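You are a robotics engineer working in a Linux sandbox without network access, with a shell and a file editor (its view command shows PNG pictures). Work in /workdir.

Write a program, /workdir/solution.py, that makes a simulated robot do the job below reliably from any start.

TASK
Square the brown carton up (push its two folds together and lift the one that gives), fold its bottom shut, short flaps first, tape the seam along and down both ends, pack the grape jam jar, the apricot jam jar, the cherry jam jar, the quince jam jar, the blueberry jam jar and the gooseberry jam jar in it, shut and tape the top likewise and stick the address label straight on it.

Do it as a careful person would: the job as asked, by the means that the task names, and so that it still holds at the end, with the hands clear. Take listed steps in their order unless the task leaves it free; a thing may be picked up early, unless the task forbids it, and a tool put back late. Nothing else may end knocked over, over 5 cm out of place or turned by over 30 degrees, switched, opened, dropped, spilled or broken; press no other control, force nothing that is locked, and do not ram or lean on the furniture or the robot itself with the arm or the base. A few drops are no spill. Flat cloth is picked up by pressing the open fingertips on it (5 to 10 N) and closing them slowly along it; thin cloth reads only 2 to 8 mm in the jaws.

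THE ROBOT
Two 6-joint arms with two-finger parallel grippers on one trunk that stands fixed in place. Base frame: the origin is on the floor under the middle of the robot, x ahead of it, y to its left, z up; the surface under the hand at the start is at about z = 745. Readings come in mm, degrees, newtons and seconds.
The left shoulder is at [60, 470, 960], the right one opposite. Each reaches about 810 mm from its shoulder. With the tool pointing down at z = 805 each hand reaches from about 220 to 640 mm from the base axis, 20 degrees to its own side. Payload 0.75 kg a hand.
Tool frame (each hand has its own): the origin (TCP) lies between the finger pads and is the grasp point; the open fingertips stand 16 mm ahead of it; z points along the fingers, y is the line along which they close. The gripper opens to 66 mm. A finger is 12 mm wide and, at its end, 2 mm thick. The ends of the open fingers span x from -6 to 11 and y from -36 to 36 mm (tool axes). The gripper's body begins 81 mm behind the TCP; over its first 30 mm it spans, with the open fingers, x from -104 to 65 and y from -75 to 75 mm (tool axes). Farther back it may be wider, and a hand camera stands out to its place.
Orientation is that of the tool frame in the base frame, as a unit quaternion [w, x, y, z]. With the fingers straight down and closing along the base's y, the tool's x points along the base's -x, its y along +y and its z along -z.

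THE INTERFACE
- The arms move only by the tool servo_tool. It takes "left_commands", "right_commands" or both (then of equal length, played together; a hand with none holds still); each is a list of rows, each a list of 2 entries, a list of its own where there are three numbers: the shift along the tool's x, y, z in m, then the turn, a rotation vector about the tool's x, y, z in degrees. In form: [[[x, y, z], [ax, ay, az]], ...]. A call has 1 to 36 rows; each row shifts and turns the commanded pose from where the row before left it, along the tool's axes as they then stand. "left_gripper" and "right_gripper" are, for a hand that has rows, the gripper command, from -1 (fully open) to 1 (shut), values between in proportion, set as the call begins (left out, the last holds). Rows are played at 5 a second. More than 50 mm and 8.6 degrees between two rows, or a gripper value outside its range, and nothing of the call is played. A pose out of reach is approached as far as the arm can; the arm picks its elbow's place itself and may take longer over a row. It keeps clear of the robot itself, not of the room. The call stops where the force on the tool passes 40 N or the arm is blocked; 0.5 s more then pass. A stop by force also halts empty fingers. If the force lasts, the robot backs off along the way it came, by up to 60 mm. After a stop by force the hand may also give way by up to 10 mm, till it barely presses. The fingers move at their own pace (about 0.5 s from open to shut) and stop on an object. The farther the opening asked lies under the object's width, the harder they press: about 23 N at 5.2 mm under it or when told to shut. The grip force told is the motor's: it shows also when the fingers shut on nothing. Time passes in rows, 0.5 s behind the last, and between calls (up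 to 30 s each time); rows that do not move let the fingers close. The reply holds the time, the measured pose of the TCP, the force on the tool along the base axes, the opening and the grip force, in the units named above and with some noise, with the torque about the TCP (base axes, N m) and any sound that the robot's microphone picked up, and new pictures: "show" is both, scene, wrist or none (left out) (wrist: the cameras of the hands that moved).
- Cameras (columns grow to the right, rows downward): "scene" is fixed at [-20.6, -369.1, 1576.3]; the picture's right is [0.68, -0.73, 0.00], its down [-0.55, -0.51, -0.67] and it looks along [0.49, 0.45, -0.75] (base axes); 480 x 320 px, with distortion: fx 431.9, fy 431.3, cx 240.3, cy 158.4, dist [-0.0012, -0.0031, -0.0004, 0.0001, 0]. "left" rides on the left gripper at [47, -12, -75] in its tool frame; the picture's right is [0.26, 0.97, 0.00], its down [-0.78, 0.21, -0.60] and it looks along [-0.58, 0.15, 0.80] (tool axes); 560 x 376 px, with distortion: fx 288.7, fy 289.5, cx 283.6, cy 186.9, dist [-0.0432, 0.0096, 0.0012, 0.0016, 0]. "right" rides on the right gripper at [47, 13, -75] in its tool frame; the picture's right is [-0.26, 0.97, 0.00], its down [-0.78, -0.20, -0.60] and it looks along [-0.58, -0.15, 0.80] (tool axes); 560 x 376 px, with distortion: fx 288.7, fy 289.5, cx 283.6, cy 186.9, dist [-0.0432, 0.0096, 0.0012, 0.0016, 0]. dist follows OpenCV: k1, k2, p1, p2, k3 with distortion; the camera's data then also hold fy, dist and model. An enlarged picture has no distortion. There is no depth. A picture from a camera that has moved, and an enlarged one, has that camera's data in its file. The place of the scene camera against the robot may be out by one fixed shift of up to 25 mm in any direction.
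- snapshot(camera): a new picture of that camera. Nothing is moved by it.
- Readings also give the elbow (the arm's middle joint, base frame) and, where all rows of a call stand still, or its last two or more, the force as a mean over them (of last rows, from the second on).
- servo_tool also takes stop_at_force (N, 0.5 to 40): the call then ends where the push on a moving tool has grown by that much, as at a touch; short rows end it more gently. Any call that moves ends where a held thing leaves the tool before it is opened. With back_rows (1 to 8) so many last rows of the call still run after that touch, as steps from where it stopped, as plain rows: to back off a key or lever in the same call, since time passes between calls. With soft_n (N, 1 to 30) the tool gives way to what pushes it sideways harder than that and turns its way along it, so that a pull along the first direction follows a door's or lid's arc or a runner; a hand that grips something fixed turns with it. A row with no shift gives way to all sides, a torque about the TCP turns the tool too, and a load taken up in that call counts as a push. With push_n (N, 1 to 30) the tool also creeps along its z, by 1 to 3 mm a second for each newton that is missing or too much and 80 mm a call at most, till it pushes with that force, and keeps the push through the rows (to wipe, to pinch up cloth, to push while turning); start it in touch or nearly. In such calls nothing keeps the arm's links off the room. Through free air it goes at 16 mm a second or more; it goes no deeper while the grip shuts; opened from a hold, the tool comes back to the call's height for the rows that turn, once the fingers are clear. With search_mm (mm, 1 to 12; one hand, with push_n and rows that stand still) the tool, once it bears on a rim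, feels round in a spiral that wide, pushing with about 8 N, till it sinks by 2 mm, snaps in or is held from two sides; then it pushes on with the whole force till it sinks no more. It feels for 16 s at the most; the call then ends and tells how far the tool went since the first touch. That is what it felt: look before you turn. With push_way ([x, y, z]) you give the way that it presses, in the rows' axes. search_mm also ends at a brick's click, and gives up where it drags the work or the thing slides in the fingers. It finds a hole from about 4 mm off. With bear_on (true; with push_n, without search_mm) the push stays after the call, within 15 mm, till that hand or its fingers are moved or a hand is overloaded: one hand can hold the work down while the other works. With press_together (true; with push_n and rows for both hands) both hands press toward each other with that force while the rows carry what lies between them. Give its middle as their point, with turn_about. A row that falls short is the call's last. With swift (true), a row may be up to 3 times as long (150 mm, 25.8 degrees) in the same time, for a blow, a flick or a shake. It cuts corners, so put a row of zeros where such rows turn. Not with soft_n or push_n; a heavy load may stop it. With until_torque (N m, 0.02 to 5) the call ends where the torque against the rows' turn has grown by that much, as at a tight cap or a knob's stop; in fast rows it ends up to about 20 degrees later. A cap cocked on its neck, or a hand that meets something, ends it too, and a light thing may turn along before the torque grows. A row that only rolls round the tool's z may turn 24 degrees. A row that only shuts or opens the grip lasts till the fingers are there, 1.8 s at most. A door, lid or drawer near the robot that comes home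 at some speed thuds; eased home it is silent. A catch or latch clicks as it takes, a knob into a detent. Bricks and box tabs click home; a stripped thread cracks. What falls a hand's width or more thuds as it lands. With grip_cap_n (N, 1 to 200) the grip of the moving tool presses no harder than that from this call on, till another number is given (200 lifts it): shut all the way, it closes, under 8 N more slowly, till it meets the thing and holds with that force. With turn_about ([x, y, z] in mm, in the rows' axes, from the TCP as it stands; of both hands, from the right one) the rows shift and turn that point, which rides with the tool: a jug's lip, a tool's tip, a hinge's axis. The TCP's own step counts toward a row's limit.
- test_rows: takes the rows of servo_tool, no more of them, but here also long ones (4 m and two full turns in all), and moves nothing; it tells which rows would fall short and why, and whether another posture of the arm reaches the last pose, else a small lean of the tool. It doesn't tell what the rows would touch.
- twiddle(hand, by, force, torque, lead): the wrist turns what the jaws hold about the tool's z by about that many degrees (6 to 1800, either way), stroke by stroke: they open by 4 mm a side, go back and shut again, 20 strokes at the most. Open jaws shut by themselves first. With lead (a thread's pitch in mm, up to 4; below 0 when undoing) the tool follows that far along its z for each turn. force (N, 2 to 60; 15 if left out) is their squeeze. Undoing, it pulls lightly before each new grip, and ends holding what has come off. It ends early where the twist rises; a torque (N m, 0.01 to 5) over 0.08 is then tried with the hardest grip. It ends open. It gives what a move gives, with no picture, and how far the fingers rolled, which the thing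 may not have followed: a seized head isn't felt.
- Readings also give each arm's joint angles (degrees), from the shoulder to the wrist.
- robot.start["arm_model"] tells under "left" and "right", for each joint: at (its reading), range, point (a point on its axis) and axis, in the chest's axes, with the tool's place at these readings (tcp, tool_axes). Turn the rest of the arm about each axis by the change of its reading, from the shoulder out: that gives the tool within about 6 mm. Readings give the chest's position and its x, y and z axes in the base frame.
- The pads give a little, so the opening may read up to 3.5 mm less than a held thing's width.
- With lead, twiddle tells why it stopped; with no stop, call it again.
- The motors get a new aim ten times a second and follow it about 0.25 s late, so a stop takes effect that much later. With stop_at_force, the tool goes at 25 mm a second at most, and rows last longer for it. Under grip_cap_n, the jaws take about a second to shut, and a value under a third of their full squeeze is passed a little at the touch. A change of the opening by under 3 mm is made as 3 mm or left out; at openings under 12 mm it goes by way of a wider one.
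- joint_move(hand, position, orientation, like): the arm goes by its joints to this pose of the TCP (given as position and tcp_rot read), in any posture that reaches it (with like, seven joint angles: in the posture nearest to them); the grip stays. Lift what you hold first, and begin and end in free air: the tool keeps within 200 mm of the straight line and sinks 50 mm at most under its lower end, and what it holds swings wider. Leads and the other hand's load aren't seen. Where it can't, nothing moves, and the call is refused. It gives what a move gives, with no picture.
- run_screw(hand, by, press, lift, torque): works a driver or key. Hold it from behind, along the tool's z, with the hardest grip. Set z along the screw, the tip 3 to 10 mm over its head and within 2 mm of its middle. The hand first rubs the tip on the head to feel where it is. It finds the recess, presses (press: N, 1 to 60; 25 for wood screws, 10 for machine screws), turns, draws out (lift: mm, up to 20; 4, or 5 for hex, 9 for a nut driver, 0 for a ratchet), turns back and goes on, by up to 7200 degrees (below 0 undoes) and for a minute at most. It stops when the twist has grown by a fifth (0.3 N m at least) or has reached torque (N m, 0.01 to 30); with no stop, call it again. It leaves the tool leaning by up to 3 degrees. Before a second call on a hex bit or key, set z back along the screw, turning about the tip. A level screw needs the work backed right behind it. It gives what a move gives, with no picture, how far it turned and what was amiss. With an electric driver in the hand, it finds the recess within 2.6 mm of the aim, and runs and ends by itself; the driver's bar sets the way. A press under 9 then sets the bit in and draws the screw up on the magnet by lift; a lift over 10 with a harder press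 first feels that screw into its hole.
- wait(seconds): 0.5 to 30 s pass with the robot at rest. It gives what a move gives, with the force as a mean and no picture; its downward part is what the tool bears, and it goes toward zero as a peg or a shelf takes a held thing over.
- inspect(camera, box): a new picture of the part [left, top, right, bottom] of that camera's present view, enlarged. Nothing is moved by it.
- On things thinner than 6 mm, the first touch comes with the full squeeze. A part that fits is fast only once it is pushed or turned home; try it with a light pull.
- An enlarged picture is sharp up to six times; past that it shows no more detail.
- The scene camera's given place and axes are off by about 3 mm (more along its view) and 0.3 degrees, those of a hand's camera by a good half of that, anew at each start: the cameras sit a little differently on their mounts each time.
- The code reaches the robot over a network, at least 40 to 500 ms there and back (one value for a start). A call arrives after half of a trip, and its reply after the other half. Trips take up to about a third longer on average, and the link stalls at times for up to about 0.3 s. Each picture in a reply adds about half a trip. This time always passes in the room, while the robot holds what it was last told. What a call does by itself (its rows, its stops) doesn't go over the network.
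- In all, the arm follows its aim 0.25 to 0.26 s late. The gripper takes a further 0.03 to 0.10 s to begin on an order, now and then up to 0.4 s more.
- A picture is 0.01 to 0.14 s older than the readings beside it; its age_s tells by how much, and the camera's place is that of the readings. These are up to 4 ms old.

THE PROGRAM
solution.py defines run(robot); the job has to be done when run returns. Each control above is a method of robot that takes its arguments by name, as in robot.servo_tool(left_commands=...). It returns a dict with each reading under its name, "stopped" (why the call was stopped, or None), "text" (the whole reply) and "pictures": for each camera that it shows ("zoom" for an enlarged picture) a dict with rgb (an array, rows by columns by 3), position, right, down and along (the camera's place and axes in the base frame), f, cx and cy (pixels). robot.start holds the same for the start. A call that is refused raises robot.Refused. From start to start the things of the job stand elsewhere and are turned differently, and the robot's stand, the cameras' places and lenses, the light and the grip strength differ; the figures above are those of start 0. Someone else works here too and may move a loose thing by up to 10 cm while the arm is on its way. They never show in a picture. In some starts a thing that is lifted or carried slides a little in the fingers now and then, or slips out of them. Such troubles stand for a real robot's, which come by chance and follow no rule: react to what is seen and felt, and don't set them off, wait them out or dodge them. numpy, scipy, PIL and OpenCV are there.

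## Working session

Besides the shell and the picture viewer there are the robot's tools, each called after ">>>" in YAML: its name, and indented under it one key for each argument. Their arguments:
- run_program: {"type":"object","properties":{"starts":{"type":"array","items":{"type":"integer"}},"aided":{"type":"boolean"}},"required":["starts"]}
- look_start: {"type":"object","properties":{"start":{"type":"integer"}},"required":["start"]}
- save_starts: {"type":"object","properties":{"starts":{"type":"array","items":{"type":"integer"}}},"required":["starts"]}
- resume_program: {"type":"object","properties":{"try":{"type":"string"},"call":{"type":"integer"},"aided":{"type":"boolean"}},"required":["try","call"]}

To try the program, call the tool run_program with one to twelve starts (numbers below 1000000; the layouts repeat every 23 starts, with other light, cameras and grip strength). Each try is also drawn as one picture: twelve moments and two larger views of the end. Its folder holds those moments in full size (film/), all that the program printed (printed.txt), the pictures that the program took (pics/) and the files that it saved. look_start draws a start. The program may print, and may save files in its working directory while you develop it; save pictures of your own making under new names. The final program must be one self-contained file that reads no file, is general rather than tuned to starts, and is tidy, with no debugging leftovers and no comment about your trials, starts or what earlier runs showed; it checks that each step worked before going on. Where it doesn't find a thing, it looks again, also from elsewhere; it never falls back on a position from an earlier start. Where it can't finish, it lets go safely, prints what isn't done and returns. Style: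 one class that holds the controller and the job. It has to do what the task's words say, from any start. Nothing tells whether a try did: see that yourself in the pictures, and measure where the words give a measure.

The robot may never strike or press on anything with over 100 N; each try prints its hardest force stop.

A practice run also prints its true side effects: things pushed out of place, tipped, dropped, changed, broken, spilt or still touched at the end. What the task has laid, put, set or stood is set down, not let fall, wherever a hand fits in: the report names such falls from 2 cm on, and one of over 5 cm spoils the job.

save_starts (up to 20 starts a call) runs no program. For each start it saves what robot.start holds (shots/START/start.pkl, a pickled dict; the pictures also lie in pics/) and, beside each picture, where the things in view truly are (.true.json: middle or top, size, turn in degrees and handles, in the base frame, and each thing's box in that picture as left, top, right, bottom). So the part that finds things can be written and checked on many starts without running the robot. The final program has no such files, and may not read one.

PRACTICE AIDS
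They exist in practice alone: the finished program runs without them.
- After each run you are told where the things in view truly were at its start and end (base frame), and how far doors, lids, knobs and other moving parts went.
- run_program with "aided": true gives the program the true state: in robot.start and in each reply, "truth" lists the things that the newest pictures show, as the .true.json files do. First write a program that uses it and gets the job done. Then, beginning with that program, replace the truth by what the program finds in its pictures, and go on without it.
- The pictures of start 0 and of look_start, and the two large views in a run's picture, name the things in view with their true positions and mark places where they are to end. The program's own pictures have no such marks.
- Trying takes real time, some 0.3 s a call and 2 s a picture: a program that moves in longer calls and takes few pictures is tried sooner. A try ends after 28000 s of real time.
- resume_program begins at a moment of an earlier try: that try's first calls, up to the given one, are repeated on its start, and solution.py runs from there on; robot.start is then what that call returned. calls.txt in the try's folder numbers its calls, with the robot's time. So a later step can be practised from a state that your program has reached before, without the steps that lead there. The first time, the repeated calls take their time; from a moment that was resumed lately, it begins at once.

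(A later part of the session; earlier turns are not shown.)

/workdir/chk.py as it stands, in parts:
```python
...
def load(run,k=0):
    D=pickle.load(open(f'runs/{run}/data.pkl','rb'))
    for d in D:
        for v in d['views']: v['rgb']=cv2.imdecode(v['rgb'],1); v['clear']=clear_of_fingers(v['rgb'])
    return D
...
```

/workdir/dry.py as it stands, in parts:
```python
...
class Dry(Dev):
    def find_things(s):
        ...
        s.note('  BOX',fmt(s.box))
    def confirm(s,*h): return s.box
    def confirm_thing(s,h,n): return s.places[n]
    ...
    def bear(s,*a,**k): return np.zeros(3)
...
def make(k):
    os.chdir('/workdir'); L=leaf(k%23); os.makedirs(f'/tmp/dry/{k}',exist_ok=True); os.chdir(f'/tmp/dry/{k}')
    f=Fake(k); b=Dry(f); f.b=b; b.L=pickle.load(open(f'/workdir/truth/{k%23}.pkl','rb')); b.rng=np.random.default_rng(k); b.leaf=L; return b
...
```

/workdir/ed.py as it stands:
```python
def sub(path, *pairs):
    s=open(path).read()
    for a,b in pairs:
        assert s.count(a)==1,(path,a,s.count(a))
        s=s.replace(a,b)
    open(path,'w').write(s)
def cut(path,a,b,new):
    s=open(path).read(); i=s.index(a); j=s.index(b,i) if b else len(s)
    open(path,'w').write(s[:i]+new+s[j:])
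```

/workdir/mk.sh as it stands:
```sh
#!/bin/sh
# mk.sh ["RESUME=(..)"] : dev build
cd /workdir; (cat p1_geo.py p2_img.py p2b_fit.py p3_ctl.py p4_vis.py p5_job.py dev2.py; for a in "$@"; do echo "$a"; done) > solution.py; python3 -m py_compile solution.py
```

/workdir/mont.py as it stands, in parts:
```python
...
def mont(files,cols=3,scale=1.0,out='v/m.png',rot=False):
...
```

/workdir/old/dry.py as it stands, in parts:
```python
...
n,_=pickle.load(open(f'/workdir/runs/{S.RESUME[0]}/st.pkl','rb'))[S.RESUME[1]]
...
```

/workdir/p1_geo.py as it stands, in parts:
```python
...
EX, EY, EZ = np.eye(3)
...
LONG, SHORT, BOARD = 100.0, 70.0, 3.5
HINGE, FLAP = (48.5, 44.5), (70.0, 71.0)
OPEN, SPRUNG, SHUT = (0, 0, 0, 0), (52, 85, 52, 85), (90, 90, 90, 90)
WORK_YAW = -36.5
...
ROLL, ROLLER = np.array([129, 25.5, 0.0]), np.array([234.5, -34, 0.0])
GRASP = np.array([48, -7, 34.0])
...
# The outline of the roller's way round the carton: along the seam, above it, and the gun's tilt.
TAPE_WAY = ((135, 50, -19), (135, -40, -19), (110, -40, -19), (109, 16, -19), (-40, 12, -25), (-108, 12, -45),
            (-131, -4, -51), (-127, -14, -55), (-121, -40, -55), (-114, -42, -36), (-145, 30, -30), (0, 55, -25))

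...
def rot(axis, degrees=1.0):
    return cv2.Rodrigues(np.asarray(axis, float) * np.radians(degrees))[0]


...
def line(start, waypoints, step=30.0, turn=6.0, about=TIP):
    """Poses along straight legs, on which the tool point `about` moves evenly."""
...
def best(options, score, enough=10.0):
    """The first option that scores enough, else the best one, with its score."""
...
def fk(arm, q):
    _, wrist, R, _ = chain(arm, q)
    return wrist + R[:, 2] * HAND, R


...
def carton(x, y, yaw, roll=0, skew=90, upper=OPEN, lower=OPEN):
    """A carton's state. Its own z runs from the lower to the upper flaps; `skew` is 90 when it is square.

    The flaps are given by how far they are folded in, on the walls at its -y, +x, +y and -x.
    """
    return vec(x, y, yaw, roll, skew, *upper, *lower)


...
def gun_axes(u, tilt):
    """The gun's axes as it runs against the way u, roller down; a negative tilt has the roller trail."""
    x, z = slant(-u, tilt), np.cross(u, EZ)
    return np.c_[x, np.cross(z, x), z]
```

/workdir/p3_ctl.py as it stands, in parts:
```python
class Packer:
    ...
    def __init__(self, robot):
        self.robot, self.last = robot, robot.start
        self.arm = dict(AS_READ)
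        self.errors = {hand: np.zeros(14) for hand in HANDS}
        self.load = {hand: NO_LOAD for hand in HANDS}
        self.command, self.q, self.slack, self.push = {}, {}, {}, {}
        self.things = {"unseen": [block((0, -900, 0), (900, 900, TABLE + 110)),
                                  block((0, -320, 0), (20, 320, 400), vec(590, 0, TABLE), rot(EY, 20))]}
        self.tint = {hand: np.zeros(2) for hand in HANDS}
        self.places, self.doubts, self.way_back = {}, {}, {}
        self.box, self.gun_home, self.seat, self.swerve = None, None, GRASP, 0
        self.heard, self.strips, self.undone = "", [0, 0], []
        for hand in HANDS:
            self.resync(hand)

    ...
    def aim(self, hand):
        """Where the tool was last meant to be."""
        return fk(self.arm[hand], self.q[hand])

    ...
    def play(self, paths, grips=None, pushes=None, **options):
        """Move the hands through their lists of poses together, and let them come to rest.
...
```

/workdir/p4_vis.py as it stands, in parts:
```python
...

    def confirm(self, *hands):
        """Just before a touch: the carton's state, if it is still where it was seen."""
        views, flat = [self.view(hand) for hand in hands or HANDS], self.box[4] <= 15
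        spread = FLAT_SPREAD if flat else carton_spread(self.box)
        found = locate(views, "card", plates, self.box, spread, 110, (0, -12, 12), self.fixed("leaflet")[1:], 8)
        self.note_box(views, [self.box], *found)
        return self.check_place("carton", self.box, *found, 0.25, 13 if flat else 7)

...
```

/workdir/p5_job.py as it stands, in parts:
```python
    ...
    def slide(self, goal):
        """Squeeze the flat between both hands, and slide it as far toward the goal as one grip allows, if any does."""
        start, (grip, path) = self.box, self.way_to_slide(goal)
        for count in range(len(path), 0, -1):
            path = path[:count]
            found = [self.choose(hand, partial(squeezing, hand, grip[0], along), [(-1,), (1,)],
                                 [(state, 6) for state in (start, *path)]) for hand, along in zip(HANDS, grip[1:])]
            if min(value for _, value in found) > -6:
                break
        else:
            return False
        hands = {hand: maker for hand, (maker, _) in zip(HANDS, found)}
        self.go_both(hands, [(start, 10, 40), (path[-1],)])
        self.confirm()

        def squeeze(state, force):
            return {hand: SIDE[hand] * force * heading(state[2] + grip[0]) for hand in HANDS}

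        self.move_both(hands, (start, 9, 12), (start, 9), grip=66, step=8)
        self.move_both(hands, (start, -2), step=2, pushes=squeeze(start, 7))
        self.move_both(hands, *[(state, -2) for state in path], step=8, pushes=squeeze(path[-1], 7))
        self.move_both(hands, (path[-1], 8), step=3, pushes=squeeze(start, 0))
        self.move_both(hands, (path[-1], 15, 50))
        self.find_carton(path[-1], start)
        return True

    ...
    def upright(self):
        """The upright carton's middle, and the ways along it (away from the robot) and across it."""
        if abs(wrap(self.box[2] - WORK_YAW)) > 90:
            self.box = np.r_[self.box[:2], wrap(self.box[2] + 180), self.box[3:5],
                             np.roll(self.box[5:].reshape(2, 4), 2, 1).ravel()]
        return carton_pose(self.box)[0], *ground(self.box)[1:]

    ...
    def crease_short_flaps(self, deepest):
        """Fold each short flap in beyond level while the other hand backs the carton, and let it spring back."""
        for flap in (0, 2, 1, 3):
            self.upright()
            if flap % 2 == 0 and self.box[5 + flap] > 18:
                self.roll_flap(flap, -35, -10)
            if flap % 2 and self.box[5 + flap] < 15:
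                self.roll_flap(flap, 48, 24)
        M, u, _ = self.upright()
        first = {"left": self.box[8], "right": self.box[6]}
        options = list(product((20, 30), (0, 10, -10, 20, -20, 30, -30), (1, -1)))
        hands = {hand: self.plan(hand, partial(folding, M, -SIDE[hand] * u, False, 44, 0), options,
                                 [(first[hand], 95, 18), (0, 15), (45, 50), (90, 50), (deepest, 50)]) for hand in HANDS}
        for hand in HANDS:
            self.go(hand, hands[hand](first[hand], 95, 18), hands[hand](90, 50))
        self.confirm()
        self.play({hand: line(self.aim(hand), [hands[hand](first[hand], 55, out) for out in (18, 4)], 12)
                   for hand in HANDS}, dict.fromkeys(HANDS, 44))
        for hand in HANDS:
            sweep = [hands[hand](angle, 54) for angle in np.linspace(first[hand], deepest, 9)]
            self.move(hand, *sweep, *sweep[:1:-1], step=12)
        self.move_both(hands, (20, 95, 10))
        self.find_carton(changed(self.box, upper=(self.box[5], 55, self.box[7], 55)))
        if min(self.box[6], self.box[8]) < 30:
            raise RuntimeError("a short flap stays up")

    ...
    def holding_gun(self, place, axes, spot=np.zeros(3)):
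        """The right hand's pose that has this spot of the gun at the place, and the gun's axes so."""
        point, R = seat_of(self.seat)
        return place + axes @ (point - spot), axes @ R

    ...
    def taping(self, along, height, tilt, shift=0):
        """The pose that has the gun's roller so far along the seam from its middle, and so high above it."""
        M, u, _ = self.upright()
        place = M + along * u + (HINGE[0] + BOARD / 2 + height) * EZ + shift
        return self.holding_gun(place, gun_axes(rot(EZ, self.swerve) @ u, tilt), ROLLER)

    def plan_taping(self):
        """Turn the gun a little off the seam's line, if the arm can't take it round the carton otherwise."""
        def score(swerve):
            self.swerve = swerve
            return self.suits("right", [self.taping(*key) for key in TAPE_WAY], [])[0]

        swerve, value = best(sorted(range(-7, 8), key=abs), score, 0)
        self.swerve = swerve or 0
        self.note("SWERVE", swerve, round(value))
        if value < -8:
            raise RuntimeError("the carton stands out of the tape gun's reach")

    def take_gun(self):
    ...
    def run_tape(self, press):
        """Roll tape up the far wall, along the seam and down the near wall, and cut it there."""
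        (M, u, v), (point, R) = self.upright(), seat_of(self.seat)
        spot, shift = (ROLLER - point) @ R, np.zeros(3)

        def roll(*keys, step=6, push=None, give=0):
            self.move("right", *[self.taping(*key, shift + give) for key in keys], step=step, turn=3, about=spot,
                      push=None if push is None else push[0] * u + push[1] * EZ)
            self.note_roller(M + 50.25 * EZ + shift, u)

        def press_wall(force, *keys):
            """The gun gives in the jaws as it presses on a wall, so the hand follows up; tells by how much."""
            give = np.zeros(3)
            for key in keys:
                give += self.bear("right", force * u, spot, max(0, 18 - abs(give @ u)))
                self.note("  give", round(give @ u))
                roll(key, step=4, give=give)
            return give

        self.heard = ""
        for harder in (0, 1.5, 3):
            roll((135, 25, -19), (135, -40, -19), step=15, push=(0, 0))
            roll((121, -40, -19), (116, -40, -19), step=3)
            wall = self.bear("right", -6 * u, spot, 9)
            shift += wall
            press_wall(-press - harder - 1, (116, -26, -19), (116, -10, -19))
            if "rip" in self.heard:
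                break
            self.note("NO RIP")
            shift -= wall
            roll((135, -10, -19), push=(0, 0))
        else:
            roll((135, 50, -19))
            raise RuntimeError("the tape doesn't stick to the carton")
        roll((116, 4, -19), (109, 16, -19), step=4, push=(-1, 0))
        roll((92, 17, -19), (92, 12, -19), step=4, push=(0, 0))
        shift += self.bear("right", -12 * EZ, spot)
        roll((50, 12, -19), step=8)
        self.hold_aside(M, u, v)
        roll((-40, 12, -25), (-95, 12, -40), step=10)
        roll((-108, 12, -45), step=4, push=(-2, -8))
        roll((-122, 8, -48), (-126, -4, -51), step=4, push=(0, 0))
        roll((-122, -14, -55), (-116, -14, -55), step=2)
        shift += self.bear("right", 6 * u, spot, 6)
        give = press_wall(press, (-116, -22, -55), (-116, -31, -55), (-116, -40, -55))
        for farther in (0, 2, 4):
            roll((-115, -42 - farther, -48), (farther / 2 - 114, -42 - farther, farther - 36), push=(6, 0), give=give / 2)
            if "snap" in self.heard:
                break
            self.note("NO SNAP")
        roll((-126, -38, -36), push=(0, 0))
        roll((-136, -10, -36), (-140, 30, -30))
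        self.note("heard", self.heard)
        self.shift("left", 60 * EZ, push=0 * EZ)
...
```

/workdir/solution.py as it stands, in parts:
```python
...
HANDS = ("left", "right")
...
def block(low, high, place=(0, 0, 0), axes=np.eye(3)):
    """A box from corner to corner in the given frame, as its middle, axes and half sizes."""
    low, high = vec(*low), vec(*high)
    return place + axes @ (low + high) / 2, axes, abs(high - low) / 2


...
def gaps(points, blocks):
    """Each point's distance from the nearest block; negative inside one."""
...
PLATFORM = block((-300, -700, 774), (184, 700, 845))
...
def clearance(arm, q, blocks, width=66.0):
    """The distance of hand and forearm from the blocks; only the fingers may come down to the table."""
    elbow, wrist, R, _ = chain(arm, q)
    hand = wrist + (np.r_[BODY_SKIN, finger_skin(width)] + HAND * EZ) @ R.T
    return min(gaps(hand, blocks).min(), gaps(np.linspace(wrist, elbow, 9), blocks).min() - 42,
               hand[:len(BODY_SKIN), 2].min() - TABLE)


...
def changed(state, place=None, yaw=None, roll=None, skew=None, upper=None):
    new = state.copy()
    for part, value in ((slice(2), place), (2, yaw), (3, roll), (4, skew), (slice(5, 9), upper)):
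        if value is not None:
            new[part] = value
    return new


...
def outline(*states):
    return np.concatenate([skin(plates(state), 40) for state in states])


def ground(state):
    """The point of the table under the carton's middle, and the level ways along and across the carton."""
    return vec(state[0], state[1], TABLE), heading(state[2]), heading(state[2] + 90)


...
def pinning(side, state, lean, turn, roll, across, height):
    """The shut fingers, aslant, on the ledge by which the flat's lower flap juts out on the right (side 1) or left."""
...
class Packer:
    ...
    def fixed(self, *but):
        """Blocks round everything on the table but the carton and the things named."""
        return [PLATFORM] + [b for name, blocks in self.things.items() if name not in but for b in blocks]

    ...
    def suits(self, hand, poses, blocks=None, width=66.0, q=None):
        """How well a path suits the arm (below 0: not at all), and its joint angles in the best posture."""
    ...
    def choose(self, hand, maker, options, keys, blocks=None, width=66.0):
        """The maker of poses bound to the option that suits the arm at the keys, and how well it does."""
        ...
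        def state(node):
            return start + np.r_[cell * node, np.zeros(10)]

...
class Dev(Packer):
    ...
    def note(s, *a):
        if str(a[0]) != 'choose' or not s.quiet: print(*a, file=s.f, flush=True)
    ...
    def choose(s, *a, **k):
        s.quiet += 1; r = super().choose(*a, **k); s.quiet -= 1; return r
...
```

```bash
cd /workdir; cat > e9.py <<'E'
from ed import *
cut('p5_job.py','        def press_wall(force, *keys):','        roll((92, 17, -19), (92, 12, -19)','''        self.heard = ""
        for harder in range(3):
            roll((135, 25, -19), (130, -35, -18), step=15, push=(0, 0))
            roll((121, -35, -14), (116, -35, -13), step=3)
            wall = self.bear("right", -(7 + harder) * u, spot)
            roll((116, -10, -13), step=4, give=wall)
            if "rip" in self.heard:
                break
            self.note("NO RIP")
            roll((130, -10, -18), push=(0, 0))
        else:
            roll((135, 50, -19))
            raise RuntimeError("the tape doesn't stick to the carton")
        shift += wall
        roll((116, 4, -16), (109, 16, -19), step=4, push=(-1, 0))
''')
sub('p5_job.py',('''        give = press_wall(press, (-116, -22, -55), (-116, -31, -55), (-116, -40, -55))
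''','''        give = np.zeros(3)
        for height in (-22, -31, -40):
            give += self.bear("right", press * u, spot, max(0, 18 - give @ u))
            self.note("  give", round(give @ u))
            roll((-116, height, -55), step=4, give=give)
'''),('''        """Roll tape up the far wall, along the seam and down the near wall, and cut it there."""
''','''        """Roll tape up the far wall, along the seam and down the near wall, and cut it there.

        On the far wall the gun stands steep, or its side plate would keep the roller off. On the near one it gives in
        the jaws, and the hand follows up.
        """
'''),('''        """The pose that has the gun's roller so far along the seam from its middle, and so high above it."""
''','''        """The pose that has the gun's roller so far along the seam from its middle, and so high above it.

        A steep gun leans a little aside, to keep the wrist from going straight.
        """
'''),('''        return self.holding_gun(place, gun_axes(rot(EZ, self.swerve) @ u, tilt), ROLLER)''',
'''        axes = rot(u, np.interp(tilt, (-19, -13), (0, -4))) @ gun_axes(rot(EZ, self.swerve) @ u, tilt)
        return self.holding_gun(place, axes, ROLLER)'''))
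sub('p1_geo.py',('''TAPE_WAY = ((135, 50, -19), (135, -40, -19), (110, -40, -19), (109, 16, -19), (-40, 12, -25), (-108, 12, -45),
            (-131, -4, -51), (-127, -14, -55), (-121, -40, -55), (-114, -42, -36), (-145, 30, -30), (0, 55, -25))''',
'''TAPE_WAY = ((135, 50, -19), (130, -35, -18), (118, -35, -13), (116, -10, -13), (109, 16, -19), (-40, 12, -25),
            (-108, 12, -45), (-131, -4, -51), (-127, -14, -55), (-121, -40, -55), (-114, -42, -36), (-145, 30, -30),
            (0, 55, -25))'''))
E
python3 e9.py; ./mk.sh; cat > t49.py <<'E'
from solution import *
import dry
s=dry.make(11); s.find_things()
for lower in (OPEN,SHUT):
  for place in ((335,10),(335,-40),(350,10),(320,10),(335,30),(355,-70)):
   for dy in (0,3,-3):
    s.box=carton(*place,WORK_YAW+place[1]/10+dy,upper=SHUT,lower=lower); o=[]
    for s.swerve in range(-6,5): o.append(round(s.suits('right',[s.taping(*k) for k in TAPE_WAY],[])[0]))
    if dy==0 or place==(335,10): print(lower[0],place,dy,o)
E
python3 t49.py;  ./mk.sh "RESUME=('122_start80',10)" "UNTIL=11"
```

```text
0 (335, 10) 0 [-999, -16, 0, 7, 3, -1, -6, -10, -15, -20, -25]
0 (335, 10) 3 [8, 4, -1, -5, -9, -13, -18, -23, -28, -33, -38]
0 (335, 10) -3 [-999, -999, -999, -999, -999, -16, 0, 2, -2, -7, -11]
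0 (335, -40) 0 [19, 24, 20, 15, 11, 6, 2, -3, -8, -13, -18]
0 (350, 10) 0 [-999, -7, 5, 2, -2, -7, -11, -15, -20, -25, -30]
0 (320, 10) 0 [-999, -999, -9, 4, 8, 4, 0, -5, -9, -14, -19]
0 (335, 30) 0 [-999, -999, -999, -8, -1, -5, -9, -13, -18, -23, -27]
0 (355, -70) 0 [25, 20, 16, 12, 7, 2, -3, -8, -13, -18, -24]
90 (335, 10) 0 [4, 8, 10, 8, 6, 3, 1, -3, -10, -18, -27]
90 (335, 10) 3 [8, 6, 4, 2, -2, -8, -15, -24, -33, -42, -50]
90 (335, 10) -3 [-999, -999, -999, -5, 4, 8, 7, 5, 3, 1, -4]
90 (335, -40) 0 [15, 13, 11, 9, 6, 4, 2, -1, -3, -6, -15]
90 (350, 10) 0 [6, 10, 8, 6, 4, 2, -4, -11, -18, -27, -36]
90 (320, 10) 0 [0, 6, 10, 10, 8, 5, 3, 1, -1, -9, -16]
90 (335, 30) 0 [-16, 0, 6, 8, 6, 4, -2, -9, -15, -23, -31]
90 (355, -70) 0 [12, 10, 8, 6, 4, 1, -1, -4, -6, -15, -27]
```

>>> resume_program:
  try: "122_start80"
  call: 571
  aided: true

```text
start 80: the program ran to its end; ended at 1570 s after 186 calls; force stops 0; side effects: none; picture: runs/124_start80/film.png
truly, at the start (base frame, mm): brown carton middle [308.0, 45.0, 747.0], turned 13.0 degrees; grape jam jar middle [426.0, 258.0, 783.0], turned 36.0 degrees; brown carton inside top [318.0, 4.0, 818.0], turned 13.0 degrees; apricot jam jar middle [506.0, 300.0, 783.0], turned 14.0 degrees; cherry jam jar middle [385.0, 336.0, 783.0], turned 48.0 degrees; quince jam jar middle [465.0, 378.0, 783.0], turned 23.0 degrees; blueberry jam jar middle [345.0, 414.0, 783.0], turned 28.0 degrees; gooseberry jam jar middle [424.0, 456.0, 783.0], turned 40.0 degrees; address label middle [474.0, -202.0, 820.0], turned -107.0 degrees; brown carton left wall middle [279.0, 39.0, 753.0], turned to 2.0 degrees (shut 90.0, open 0.0); brown carton left bottom flap middle [297.0, -39.0, 753.0],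 turned to 0.0 degrees (shut 90.0, open 0.0); brown carton left top flap middle [260.0, 116.0, 753.0], turned to 0.0 degrees (shut 90.0, open 0.0); brown carton front bottom flap middle [327.0, -36.0, 747.0], turned to 0.0 degrees (shut 90.0, open 0.0); brown carton front top flap middle [289.0, 127.0, 747.0], turned to 0.0 degrees (shut 90.0, open 0.0); brown carton back wall middle [444.0, 77.0, 756.0], turned to 178.0 degrees (shut 90.0, open 0.0); brown carton back bottom flap middle [463.0, -4.0, 756.0], turned to 0.0 degrees (shut 90.0, open 0.0)
truly, at the end (base frame, mm): brown carton middle [383.0, 67.0, 795.0], turned -36.0 degrees; address label middle [474.0, -202.0, 820.0], turned -107.0 degrees; brown carton left top flap middle [285.0, 49.0, 839.0], turned to 89.9 degrees (shut 90.0, open 0.0); brown carton front top flap middle [362.0, 38.0, 843.0], turned to 90.3 degrees (shut 90.0, open 0.0); red tape gun middle [393.0, -430.0, 774.0], turned 9.0 degrees; brown carton back top flap middle [316.0, -18.0, 843.0], turned to 90.2 degrees (shut 90.0, open 0.0); brown carton left wall middle [257.0, 71.0, 795.0], turned to 91.4 degrees (shut 90.0, open 0.0); jam jar board middle [426.0, 357.0, 750.0], turned 27.0 degrees; brown carton right top flap middle [393.0, -28.0, 839.0], turned to 89.9 degrees (shut 90.0, open 0.0); brown carton back wall middle [295.0, -47.0, 795.0], turned to 88.6 degrees (shut 90.0, open 0.0); label feeder middle [499.0, -209.0, 782.0], turned -107.0 degrees; brown carton right wall middle [421.0, -50.0, 795.0], turned to 91.4 degrees (shut 90.0, open 0.0)
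truly, parts that move: brown carton left wall turns from 90 (shut) to 0 (open) degrees: 2 at the start, 2 to 92.5 on the way, 91.4 at the end; brown carton left bottom flap turns from 90 (shut) to 0 (open) degrees: 0 at the start, 0 to 89.7 on the way, 89.7 at the end; brown carton left top flap turns from 90 (shut) to 0 (open) degrees: 0 at the start, -21.8 to 90 on the way, 89.9 at the end; brown carton front bottom flap turns from 90 (shut) to 0 (open) degrees: 0 at the start, 0 to 90.1 on the way, 90 at the end; brown carton front top flap turns from 90 (shut) to 0 (open) degrees: 0 at the start, -12.2 to 90.3 on the way, 90.3 at the end; brown carton back wall turns from 90 (shut) to 0 (open) degrees: 178 at the start, 87.5 to 178 on the way, 88.6 at the end; brown carton back bottom flap turns from 90 (shut) to 0 (open) degrees: 0 at the start, 0 to 90 on the way, 90 at the end; brown carton back top flap turns from 90 (shut) to 0 (open) degrees: 1.3 at the start, 0.7 to 90.3 on the way, 90.2 at the end
EXC sticking the label on KeyError('until')
```

```bash
cd /workdir; cat > tp.sh <<'E'
#!/bin/sh
grep -E "run_tape|roller|heard|  tape |NO |give|bear|SWERVE|TROUBLE" runs/$1/log.txt | head -${2:-56} | awk '/^\.[0-9]/{printf "\n%s",$0; next}{printf " ; %s",$0}' | sed 's/run_tape/rt/; s/\.   roller/R/; s/vs model/m/; s/\. / /g; s/\.\]/]/g; s/  */ /g; s/^.[0-9]* p //; s/|r \[[^]]*\]//' | cut -c1-130; echo; grep -E "  tape |NO |TROUBLE|label \[|LABEL" runs/$1/log.txt
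E
chmod +x tp.sh; ./tp.sh 124_start80
```

```text
 ; SWERVE 0 1 ; SWERVE 0 1 ; SWERVE 0 1
rt:1938  e[0.4 2 1.1] F[4 8 -5] w22 ; R [129 0 -32] m [-1 -5 1] box [-2 -3 -0]
rt:1939  e[-0.8 -1.2 -1.1] F[1 -2 -6] w22 ; R [117 -6 -33] m [-0 -6 3] box [-2 -3 -0]
bear:1042  e[-5.4 3.9 0.2] F[4 -3 -4] w22
bear:1047  e[-6.6 5 -0.2] F[1 -2 -5] w23
bear:1047  e[-5.9 4.2 0.2] F[4 0 -6] w23 HEARD rip
rt:1941  e[-6.5 5.8 -1.9] F[5 -3 -4] w23 HEARD rip ; R [116 -2 -9] m [19 -5 2] box [-2 -3 -0]
rt:1950  e[-2.8 2.2 0.3] F[0 0 -7] w22 HEARD rip ; R [101 5 17] m [7 2 0] box [10 -3 -0]
rt:1951  e[-1.7 1.2 -0.2] F[1 0 -4] w22 ; R [86 5 13] m [6 2 0] box [10 -3 -0]
bear:1042  e[-1.2 0.7 -0.5] F[1 3 5] w22
rt:1953  e[2.4 -3.6 -1.3] F[-1 -3 1] w22 HEARD rip ; R [52 0 12] m [7 1 0] box [10 -3 -0]
rt:1955  e[-7.3 0 -9.3] F[0 -8 -3] w22 HEARD rip, rip, rip ; R [-110 -9 4] m [ 4 -5 2] box [10 -3 -0]
rt:1956  e[-9.1 0.5 -9.9] F[1 -3 -6] w22 ; R [-127 -7 2] m [ 2 -3 2] box [10 -3 -0]
rt:1957  e[2.4 -0.8 3.3] F[4 -17 -6] w22 ; R [-131 -0 2] m [ 4 -3 4] box [10 -3 -0]
rt:1958  e[-0.2 -0.3 -0.5] F[1 -4 -5] w22 ; R [-124 -1 -12] m [ 3 -3 2] box [10 -3 -0]
bear:1042  e[9.2 -2.7 -3.3] F[-7 22 -5] w22 HEARD rip
bear:1047  e[4.3 -1.9 -1.1] F[-2 -4 -7] w22
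bear:1042  e[4.4 -1.9 -0.8] F[-5 8 -5] w22
bear:1047  e[2.1 -1.2 0.2] F[-2 -8 -7] w22 ; give 3
rt:1964  e[2.2 -0.5 3 ] F[-5 10 -4] w22 ; R [-117 -6 -20] m [-0 -9 0] box [ 4 -2 -0]
bear:1042  e[2.2 -0.5 3.1] F[-4 10 -4] w22 ; give 3
rt:1964  e[2.4 -0.6 2.8] F[-7 14 -4] w22 HEARD rip ; R [-116 -7 -30] m [ 1 -9 -1] box [ 4 -2 -0]
bear:1042  e[2.4 -0.6 2.8] F[-6 12 -4] w22 ; give 3
rt:1964  e[1.9 -0.8 1.7] F[-7 14 -5] w22 ; R [-116 -6 -40] m [ 1 -9 -1] box [ 4 -2 -0]
rt:1966  e[-1.7 0.9 3.2] F[-4 3 -2] w22 HEARD rip, snap ; R [-119 -5 -39] m [ 0 -8 0] box [ 4 -2 -0]
rt:1970  e[-0.4 -0.1 1 ] F[-1 12 -3] w22 ; R [-131 -5 -37] m [ 0 -8 0] box [ 4 -2 -0]
rt:1971  e[-1 -0.9 -0.3] F[0 6 -4] w22 ; R [-145 -8 30] m [-0 -9 -0] box [ 4 -2 -0] ; heard ripripripriprip, rip, ripripriprip, sn
rt:1973 |l [365 68 922] e[-0.5 -1.8 0.9] F[3 -3 -1] w66
rt:1974  e[1.6 -2.1 3.3] F[2 2 -3] w22 ; R [133 -7 54] m [-1 -9 -0] box [ 4 -3 -0] ; tape 1.0 [np.float64(1.0), np.float64(1.0)]

  tape 1.0 [np.float64(1.0), np.float64(1.0)]
```

```bash
cd /workdir; cat > e10.py <<'E'
from ed import *
sub('p5_job.py',('''        M, u, _ = self.upright()
        place = M + along * u + (HINGE[0] + BOARD / 2 + height) * EZ + shift
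''','''        (M, u, _), tilt = self.upright(), min(tilt, self.steepest)
        place = M + along * u + (HINGE[0] + BOARD / 2 + height) * EZ + shift
'''),('''        """Turn the gun a little off the seam's line, if the arm can't take it round the carton otherwise."""
        def score(swerve):
            self.swerve = swerve
''','''        """Turn the gun a little off the seam's line, or hold it less steep, if the arm can't get round otherwise."""
        def score(option):
            self.steepest, self.swerve = option
'''),('''        swerve, value = best(sorted(range(-7, 8), key=abs), score, 0)
        self.swerve = swerve or 0
        self.note("SWERVE", swerve, round(value))
        if value < -8:
            raise RuntimeError("the carton stands out of the tape gun's reach")
''','''        option, value = best(product((-13, -15, -17, -19), sorted(range(-6, 7), key=abs)), score, 0)
        self.note("SWERVE", option, round(value))
        if value < -8:
            raise RuntimeError("the carton stands out of the tape gun's reach")
        self.steepest, self.swerve = option
'''),
('''        self.confirm()
        self.play({hand: line(self.aim(hand), [hands[hand](first[hand], 55''','''        self.confirm(within=13)
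        self.play({hand: line(self.aim(hand), [hands[hand](first[hand], 55'''))
sub('p3_ctl.py',('self.box, self.gun_home, self.seat, self.swerve = None, None, GRASP, 0','self.box, self.gun_home, self.seat, self.steepest, self.swerve = None, None, GRASP, -13, 0'))
sub('p4_vis.py',('def confirm(self, *hands):','def confirm(self, *hands, within=7):'),('13 if flat else 7)','13 if flat else within)'))
sub('dry.py',('def confirm(s,*h):','def confirm(s,*h,**k):'))
E
python3 e10.py; ./mk.sh; cat > t50.py <<'E'
from vt import *
D=[d for d in load('122_start74') if d['kind']=='carton' and 76<d['n']<86]
d=D[-1]; print(d['n'],d['found'][:5]); print([ (n,[ (b[0].round(),b[2]) for b in bl]) for n,bl in d['things'].items() if n in('label','tape gun')])
arm,q,w=d['views'][0]['arms']['right']; print(q, fk(arm,q)[0], fk(arm,q)[1].round(2))
fs=sorted(os.listdir('runs/122_start74/film'))
ims=[cv2.imread('runs/122_start74/film/'+f) for f in fs[4:8]]
print(ims[0].shape)
mont(ims[:2]+[v['rgb'][::-1,::-1,::-1].copy() for v in d['views']],2,1.2)
E
python3 t50.py; ls runs/122_start74/pics | sed -n '60,100p' | tr '\n' ' '
```

```text
83 [373.1 -21.9   4.6  90.    1.7]
[('tape gun', [(array([ 254., -511.,  774.]), array([67.5, 11. , 15. ])), (array([ 377., -488.,  774.]), array([55., 54., 29.])), (array([ 450., -535.,  774.]), array([48. , 23.5, 29. ]))]), ('label', [(array([ 433., -305.,  782.]), array([59. , 60. , 37.5])), (array([ 411., -291.,  808.]), array([57. , 38. , 12.5]))])]
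[ 30.   22.5 130.7  82.5  37.7 -49.4] [ 313.8 -183.8  798.2] [[-1.  -0.1 -0.1]
 [-0.1  0.7  0.7]
 [-0.   0.7 -0.7]]
(400, 640, 3)
074_scene.png 077_left.json 077_left.png 078_right.json 078_right.png 079_scene.json 079_scene.png 090_left.json 090_left.png 091_right.json 091_right.png 092_scene.json 092_scene.png 096_left.json 096_left.png 097_right.json 097_right.png 098_scene.json 098_scene.png 100_scene.json 100_scene.png 109_left.json 109_left.png 110_right.json 110_right.png 111_scene.json 111_scene.png 116_left.json 116_left.png 117_right.json 117_right.png 118_scene.json 118_scene.png 120_scene.json 120_scene.png 129_left.json 129_left.png 130_right.json 130_right.png 131_scene.json 131_scene.png 
```

View /workdir/v/m.png

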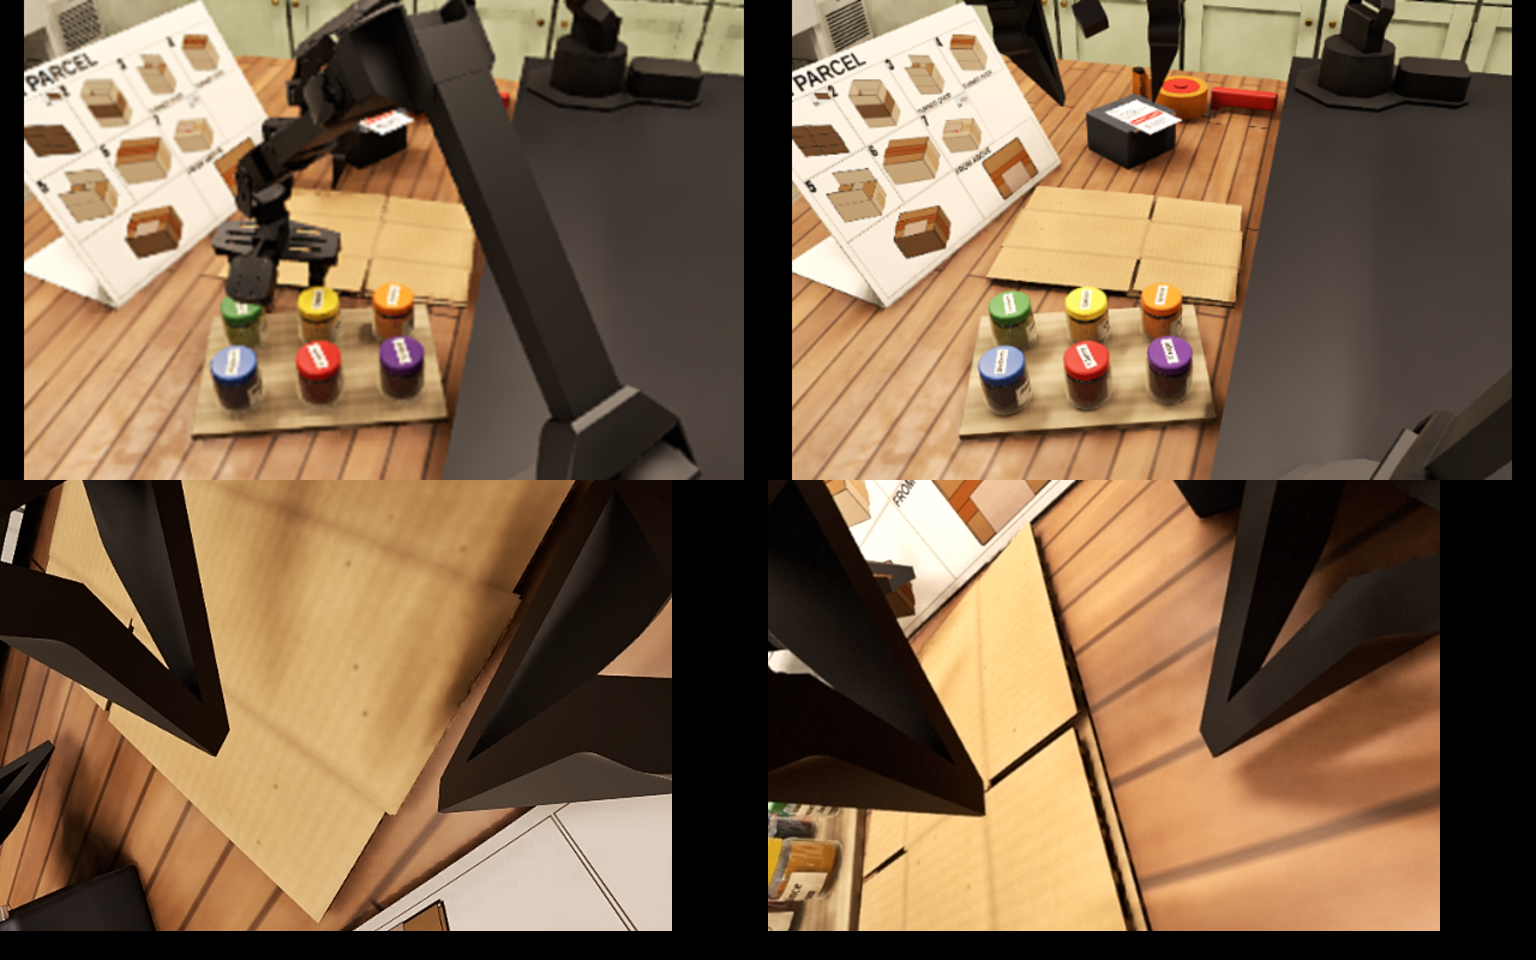

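```bash
cd /workdir; cat t41.py | head -20; cat > t51.py <<'E'
from solution import *
import dry,pickle
s=dry.make(5); s.find_things()
print({n:p.round() for n,p in s.places.items()})
def detail(state,side):
    hooks,pins=HANDS[::side]
    rising = block((-170, -112, 70), (170, 112, 140), ground(state)[0], rot(EZ, state[2]))
    out=[]
    for o in product((47,41,37,33,29),(0,-10,10,-20,20,-30,30,-45,45),(1,-1)):
        P=[pinning(side,state,*o,*k) for k in [(145,30),(140,0),(104,0)]]
        c,A=s.suits(pins,P,[],0)
        if c<-10: continue
        parts={n:min(clearance(s.arm[pins],q,b,0) for q in A)-3 for n,b in {**s.things,'plat':[PLATFORM],'rise':[rising]}.items()}
        parts['arm']=c; n=min(parts,key=parts.get); out.append((parts[n],o,n))
    out.sort(key=lambda x:-x[0]); return ' '.join('%s:%d%s'%(str(o).replace(' ',''),v,n[:4]) for v,o,n in out[:5])
for x,y,yaw in ((367,-20,5),(367,-10,0),(367,-5,-5),(367,-45,0),(367,-60,-5),(367,-80,-8),(367,0,10)):
    st=changed(s.box,(x,y),yaw); print(x,y,yaw,'room',round(gaps(outline(st),s.fixed()).min()))
    for side in (1,-1):
        hooks=HANDS[::side][0]; h=s.choose(hooks,partial(hooking,side),product((-35,-15),(45,55,65)),[(st,0,10),(st,0),(st,40),(st,90)])[1]
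        print('   ',side,'hook',round(h),detail(st,side))
E
python3 t51.py | cut -c1-220
```

```text
from dry import *
b=make(5); n,S=pickle.load(open('/workdir/runs/120_start51/st.pkl','rb'))[1]; b.__dict__.update(S); b.put('board',b.places['board'])
for h in HANDS: b.errors[h]*=0; b.arm[h]=AS_READ[h]
t=time.time()
try: b.set_up()
except Exception as e: print(repr(e))
print(time.time()-t)
{'grape': array([244., 237., 812.]), 'apricot': array([272., 152., 812.]), 'cherry': array([327., 265., 812.]), 'quince': array([356., 180., 812.]), 'blueberry': array([410., 293., 812.]), 'gooseberry': array([439., 208.
367 -20 5 room 12
    1 hook -2 (41,0,-1):-2rise (41,-10,-1):-5rise (41,0,1):-5labe (41,-10,1):-6plat (47,-10,1):-7plat
    -1 hook -9 (37,10,1):-16apri (37,10,-1):-16apri (41,10,-1):-16apri (47,10,1):-16apri (41,10,1):-16apri
367 -10 0 room -3
    1 hook -9 (47,10,1):0labe (41,0,-1):-2rise (41,10,1):-5rise (41,-10,-1):-5rise (41,10,-1):-6rise
    -1 hook -2 (29,30,-1):-20rise (33,-30,-1):-20apri (33,-30,1):-20apri (33,20,-1):-21apri (33,20,1):-21apri
367 -5 -5 room -10
    1 hook -21 (47,20,1):2plat (47,20,-1):2rise (47,30,1):0rise (47,-10,-1):0plat (47,10,-1):0labe
    -1 hook 3 (47,45,-1):-16quin (37,10,1):-17cher (47,10,1):-17cher (41,10,1):-18cher (33,10,-1):-19rise
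367 -45 0 room 21
    1 hook -999 (41,0,-1):-2rise (41,-10,-1):-5rise (41,10,-1):-6rise (41,0,1):-6plat (47,-30,-1):-7plat
    -1 hook -2 (37,-20,1):-15rise (37,-10,1):-16apri (41,-20,1):-17grap (37,-30,1):-18apri (37,0,-1):-18apri
367 -60 -5 room 23
    1 hook -999 (41,0,-1):-2rise (41,-10,-1):-5rise (41,10,-1):-6rise (41,20,1):-7rise (41,20,-1):-9rise
    -1 hook -5 (47,45,-1):-16quin (47,-30,1):-17apri (37,10,-1):-18quin (41,-30,1):-18apri (37,20,-1):-19quin
367 -80 -8 room 20
    1 hook -999 (41,0,-1):-2rise (41,10,-1):-6rise (41,20,1):-7rise (41,-10,-1):-8plat (47,20,1):-9labe
    -1 hook -9 (37,0,-1):-13quin (47,0,-1):-13quin (41,0,-1):-13quin (47,45,-1):-15rise (47,30,1):-16quin
367 0 10 room -2
    1 hook 5 (41,-10,-1):-5rise (41,-10,1):-6rise (47,-20,1):-7plat (41,-20,-1):-7rise (41,0,1):-8labe
    -1 hook -999 (41,20,1):-19apri (41,20,-1):-19apri (37,20,-1):-19apri (37,20,1):-19apri (37,30,-1):-19apri
```

```bash
cd /workdir && ls && wc -l p*.py && mkdir -p bak/125 && cp p*.py dev2.py bak/125/ && grep -n "def " p5_job.py
```

```text
__pycache__
bak
cal.pkl
cal10.py
cal11.py
cal12.py
cal8.py
cal9.py
chk.py
chk2.py
core.py
des.py
dev.py
dev2.py
dry.py
drysum.sh
e1.py
e10.py
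e2.py
e3.py
e4.py
e5.py
e6.py
e7.py
e8.py
e9.py
ed.py
fin.py
final.py
gun.py
lay.py
lg.sh
m1.py
m2.py
m3.py
m4.py
mk.sh
mksurv.py
mktruth.py
mont.py
old
p1_geo.py
p2_img.py
p2b_fit.py
p3_ctl.py
p4_vis.py
p5_job.py
pics
probe.py
runs
savecal.py
seats.pkl
shots
show.sh
sk.py
sm.sh
solution.py
st.py
start0
surv
t1.py
t10.py
t11.py
t12.py
t13.py
t14.py
t15.py
t16.py
t17.py
t18.py
t19.py
t2.py
t20.py
t21.py
t22.py
t23.py
t24.py
t25.py
t26.py
t3.py
t30.py
t31.py
t32.py
t33.py
t4.py
t40.py
t41.py
t42.py
t43.py
t44.py
t45.py
t46.py
t47.py
t48.py
t49.py
t5.py
t50.py
t51.py
t6.py
t7.py
t8.py
t9.py
tp.sh
truth
v
vt.py
   526 p1_geo.py
    91 p2_img.py
   275 p2b_fit.py
   296 p3_ctl.py
   181 p4_vis.py
   945 p5_job.py
    18 probe.py
  2332 total
4:    def site(self, points, x, y, enough=40):
10:    def at_work(self, state):
12:        def placed(place):
15:        def points(place):
20:    def opening(self, state):
22:        def planned(side):
37:    def lay_out(self):
39:        def score(state):
61:    def way_to_slide(self, goal):
68:        def state(node):
72:        def free(node):
76:        def fits(node, hand, facing, along):
79:        def room(node, grip):
101:    def slide(self, goal):
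116:        def squeeze(state, force):
127:    def open_up(self):
162:    def standing(self, skew):
164:        def sited(line):
172:    def standing_up(self, lying, end):
178:    def pinch(self, hand):
182:    def carry(self, hand, poses, end):
200:    def turn_to(self, place, yaw):
211:    def square_up(self):
216:        def room(hand):
247:    def clasp(self, hands, path, steps):
258:    def shove(self, place, yaw):
263:        def keys(share, swing):
269:        def planned(*option):
280:    def centre(self, loaded=False, slack=1.7):
289:    def set_up(self):
305:    def upright(self):
312:    def roll_flap(self, flap, farthest, rest):
317:        def rolling(hand, along, lean, roll, angle, back=0):
320:        def score(option):
338:    def crease_short_flaps(self, deepest):
364:    def hold_short_flaps(self):
385:    def start_long_flap(self, empty):
406:    def shut_flaps(self, empty):
422:        def pushing(middle, side, roll, angle, radius, out=0):
440:        def astride(along, side, roll, angle, radius, out=0):
459:    def holding_gun(self, place, axes, spot=np.zeros(3)):
464:    def resting_gun(self, place, height=0, nose=0):
468:    def taping(self, along, height, tilt, shift=0):
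478:    def plan_taping(self):
480:        def score(option):
490:    def take_gun(self):
513:    def bear_gun(self, seat):
517:    def see_gun(self):
524:    def check_gun(self):
530:    def put_gun(self):
532:        def way(place):
535:        def score(place):
553:    def run_tape(self, press):
562:        def roll(*keys, step=6, push=None, give=0):
607:    def hold_aside(self, M, u, v):
609:        def pressing(roll, height):
619:    def taped(self):
624:        def covered(points):
639:    def close_end(self, empty):
653:    def tape_end(self, empty):
664:    def righting(self, lying):
668:        def score(option):
676:    def tip_over(self):
681:        def lying(x, y, turned):
684:        def keys(x, y, turned):
691:        def planned(*place):
694:        def score(place):
708:    def turn_over(self):
723:    def spread_flaps(self):
727:        def rolling(flap, farthest, lean, roll, share, back=0):
742:    def pack(self, name):
751:        def lid(height=0):
756:        def in_carton(pitch, lean, height):
760:        def at_jar(pitch, lean, turn, height):
765:        def poses(*option):
803:    def stick_label(self):
809:        def taking(turn, lean, roll, along, height):
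813:        def laying(turn, lean, roll, along, height):
817:        def wiping(lean, turn, roll, along, height):
820:        def poses(option):
824:        def score(option):
858:    def on_label(self, along, height):
863:    def labelled(self):
873:    def label(self):
882:    def retrace(self, hand, poses):
888:    def draw_off(self, hand):
894:    def let_go(self, *hands):
905:    def recover(self):
910:    def persist(self, step, recover, tries=7):
922:    def steps(self):
931:    def work(self):
944:def run(robot):
```

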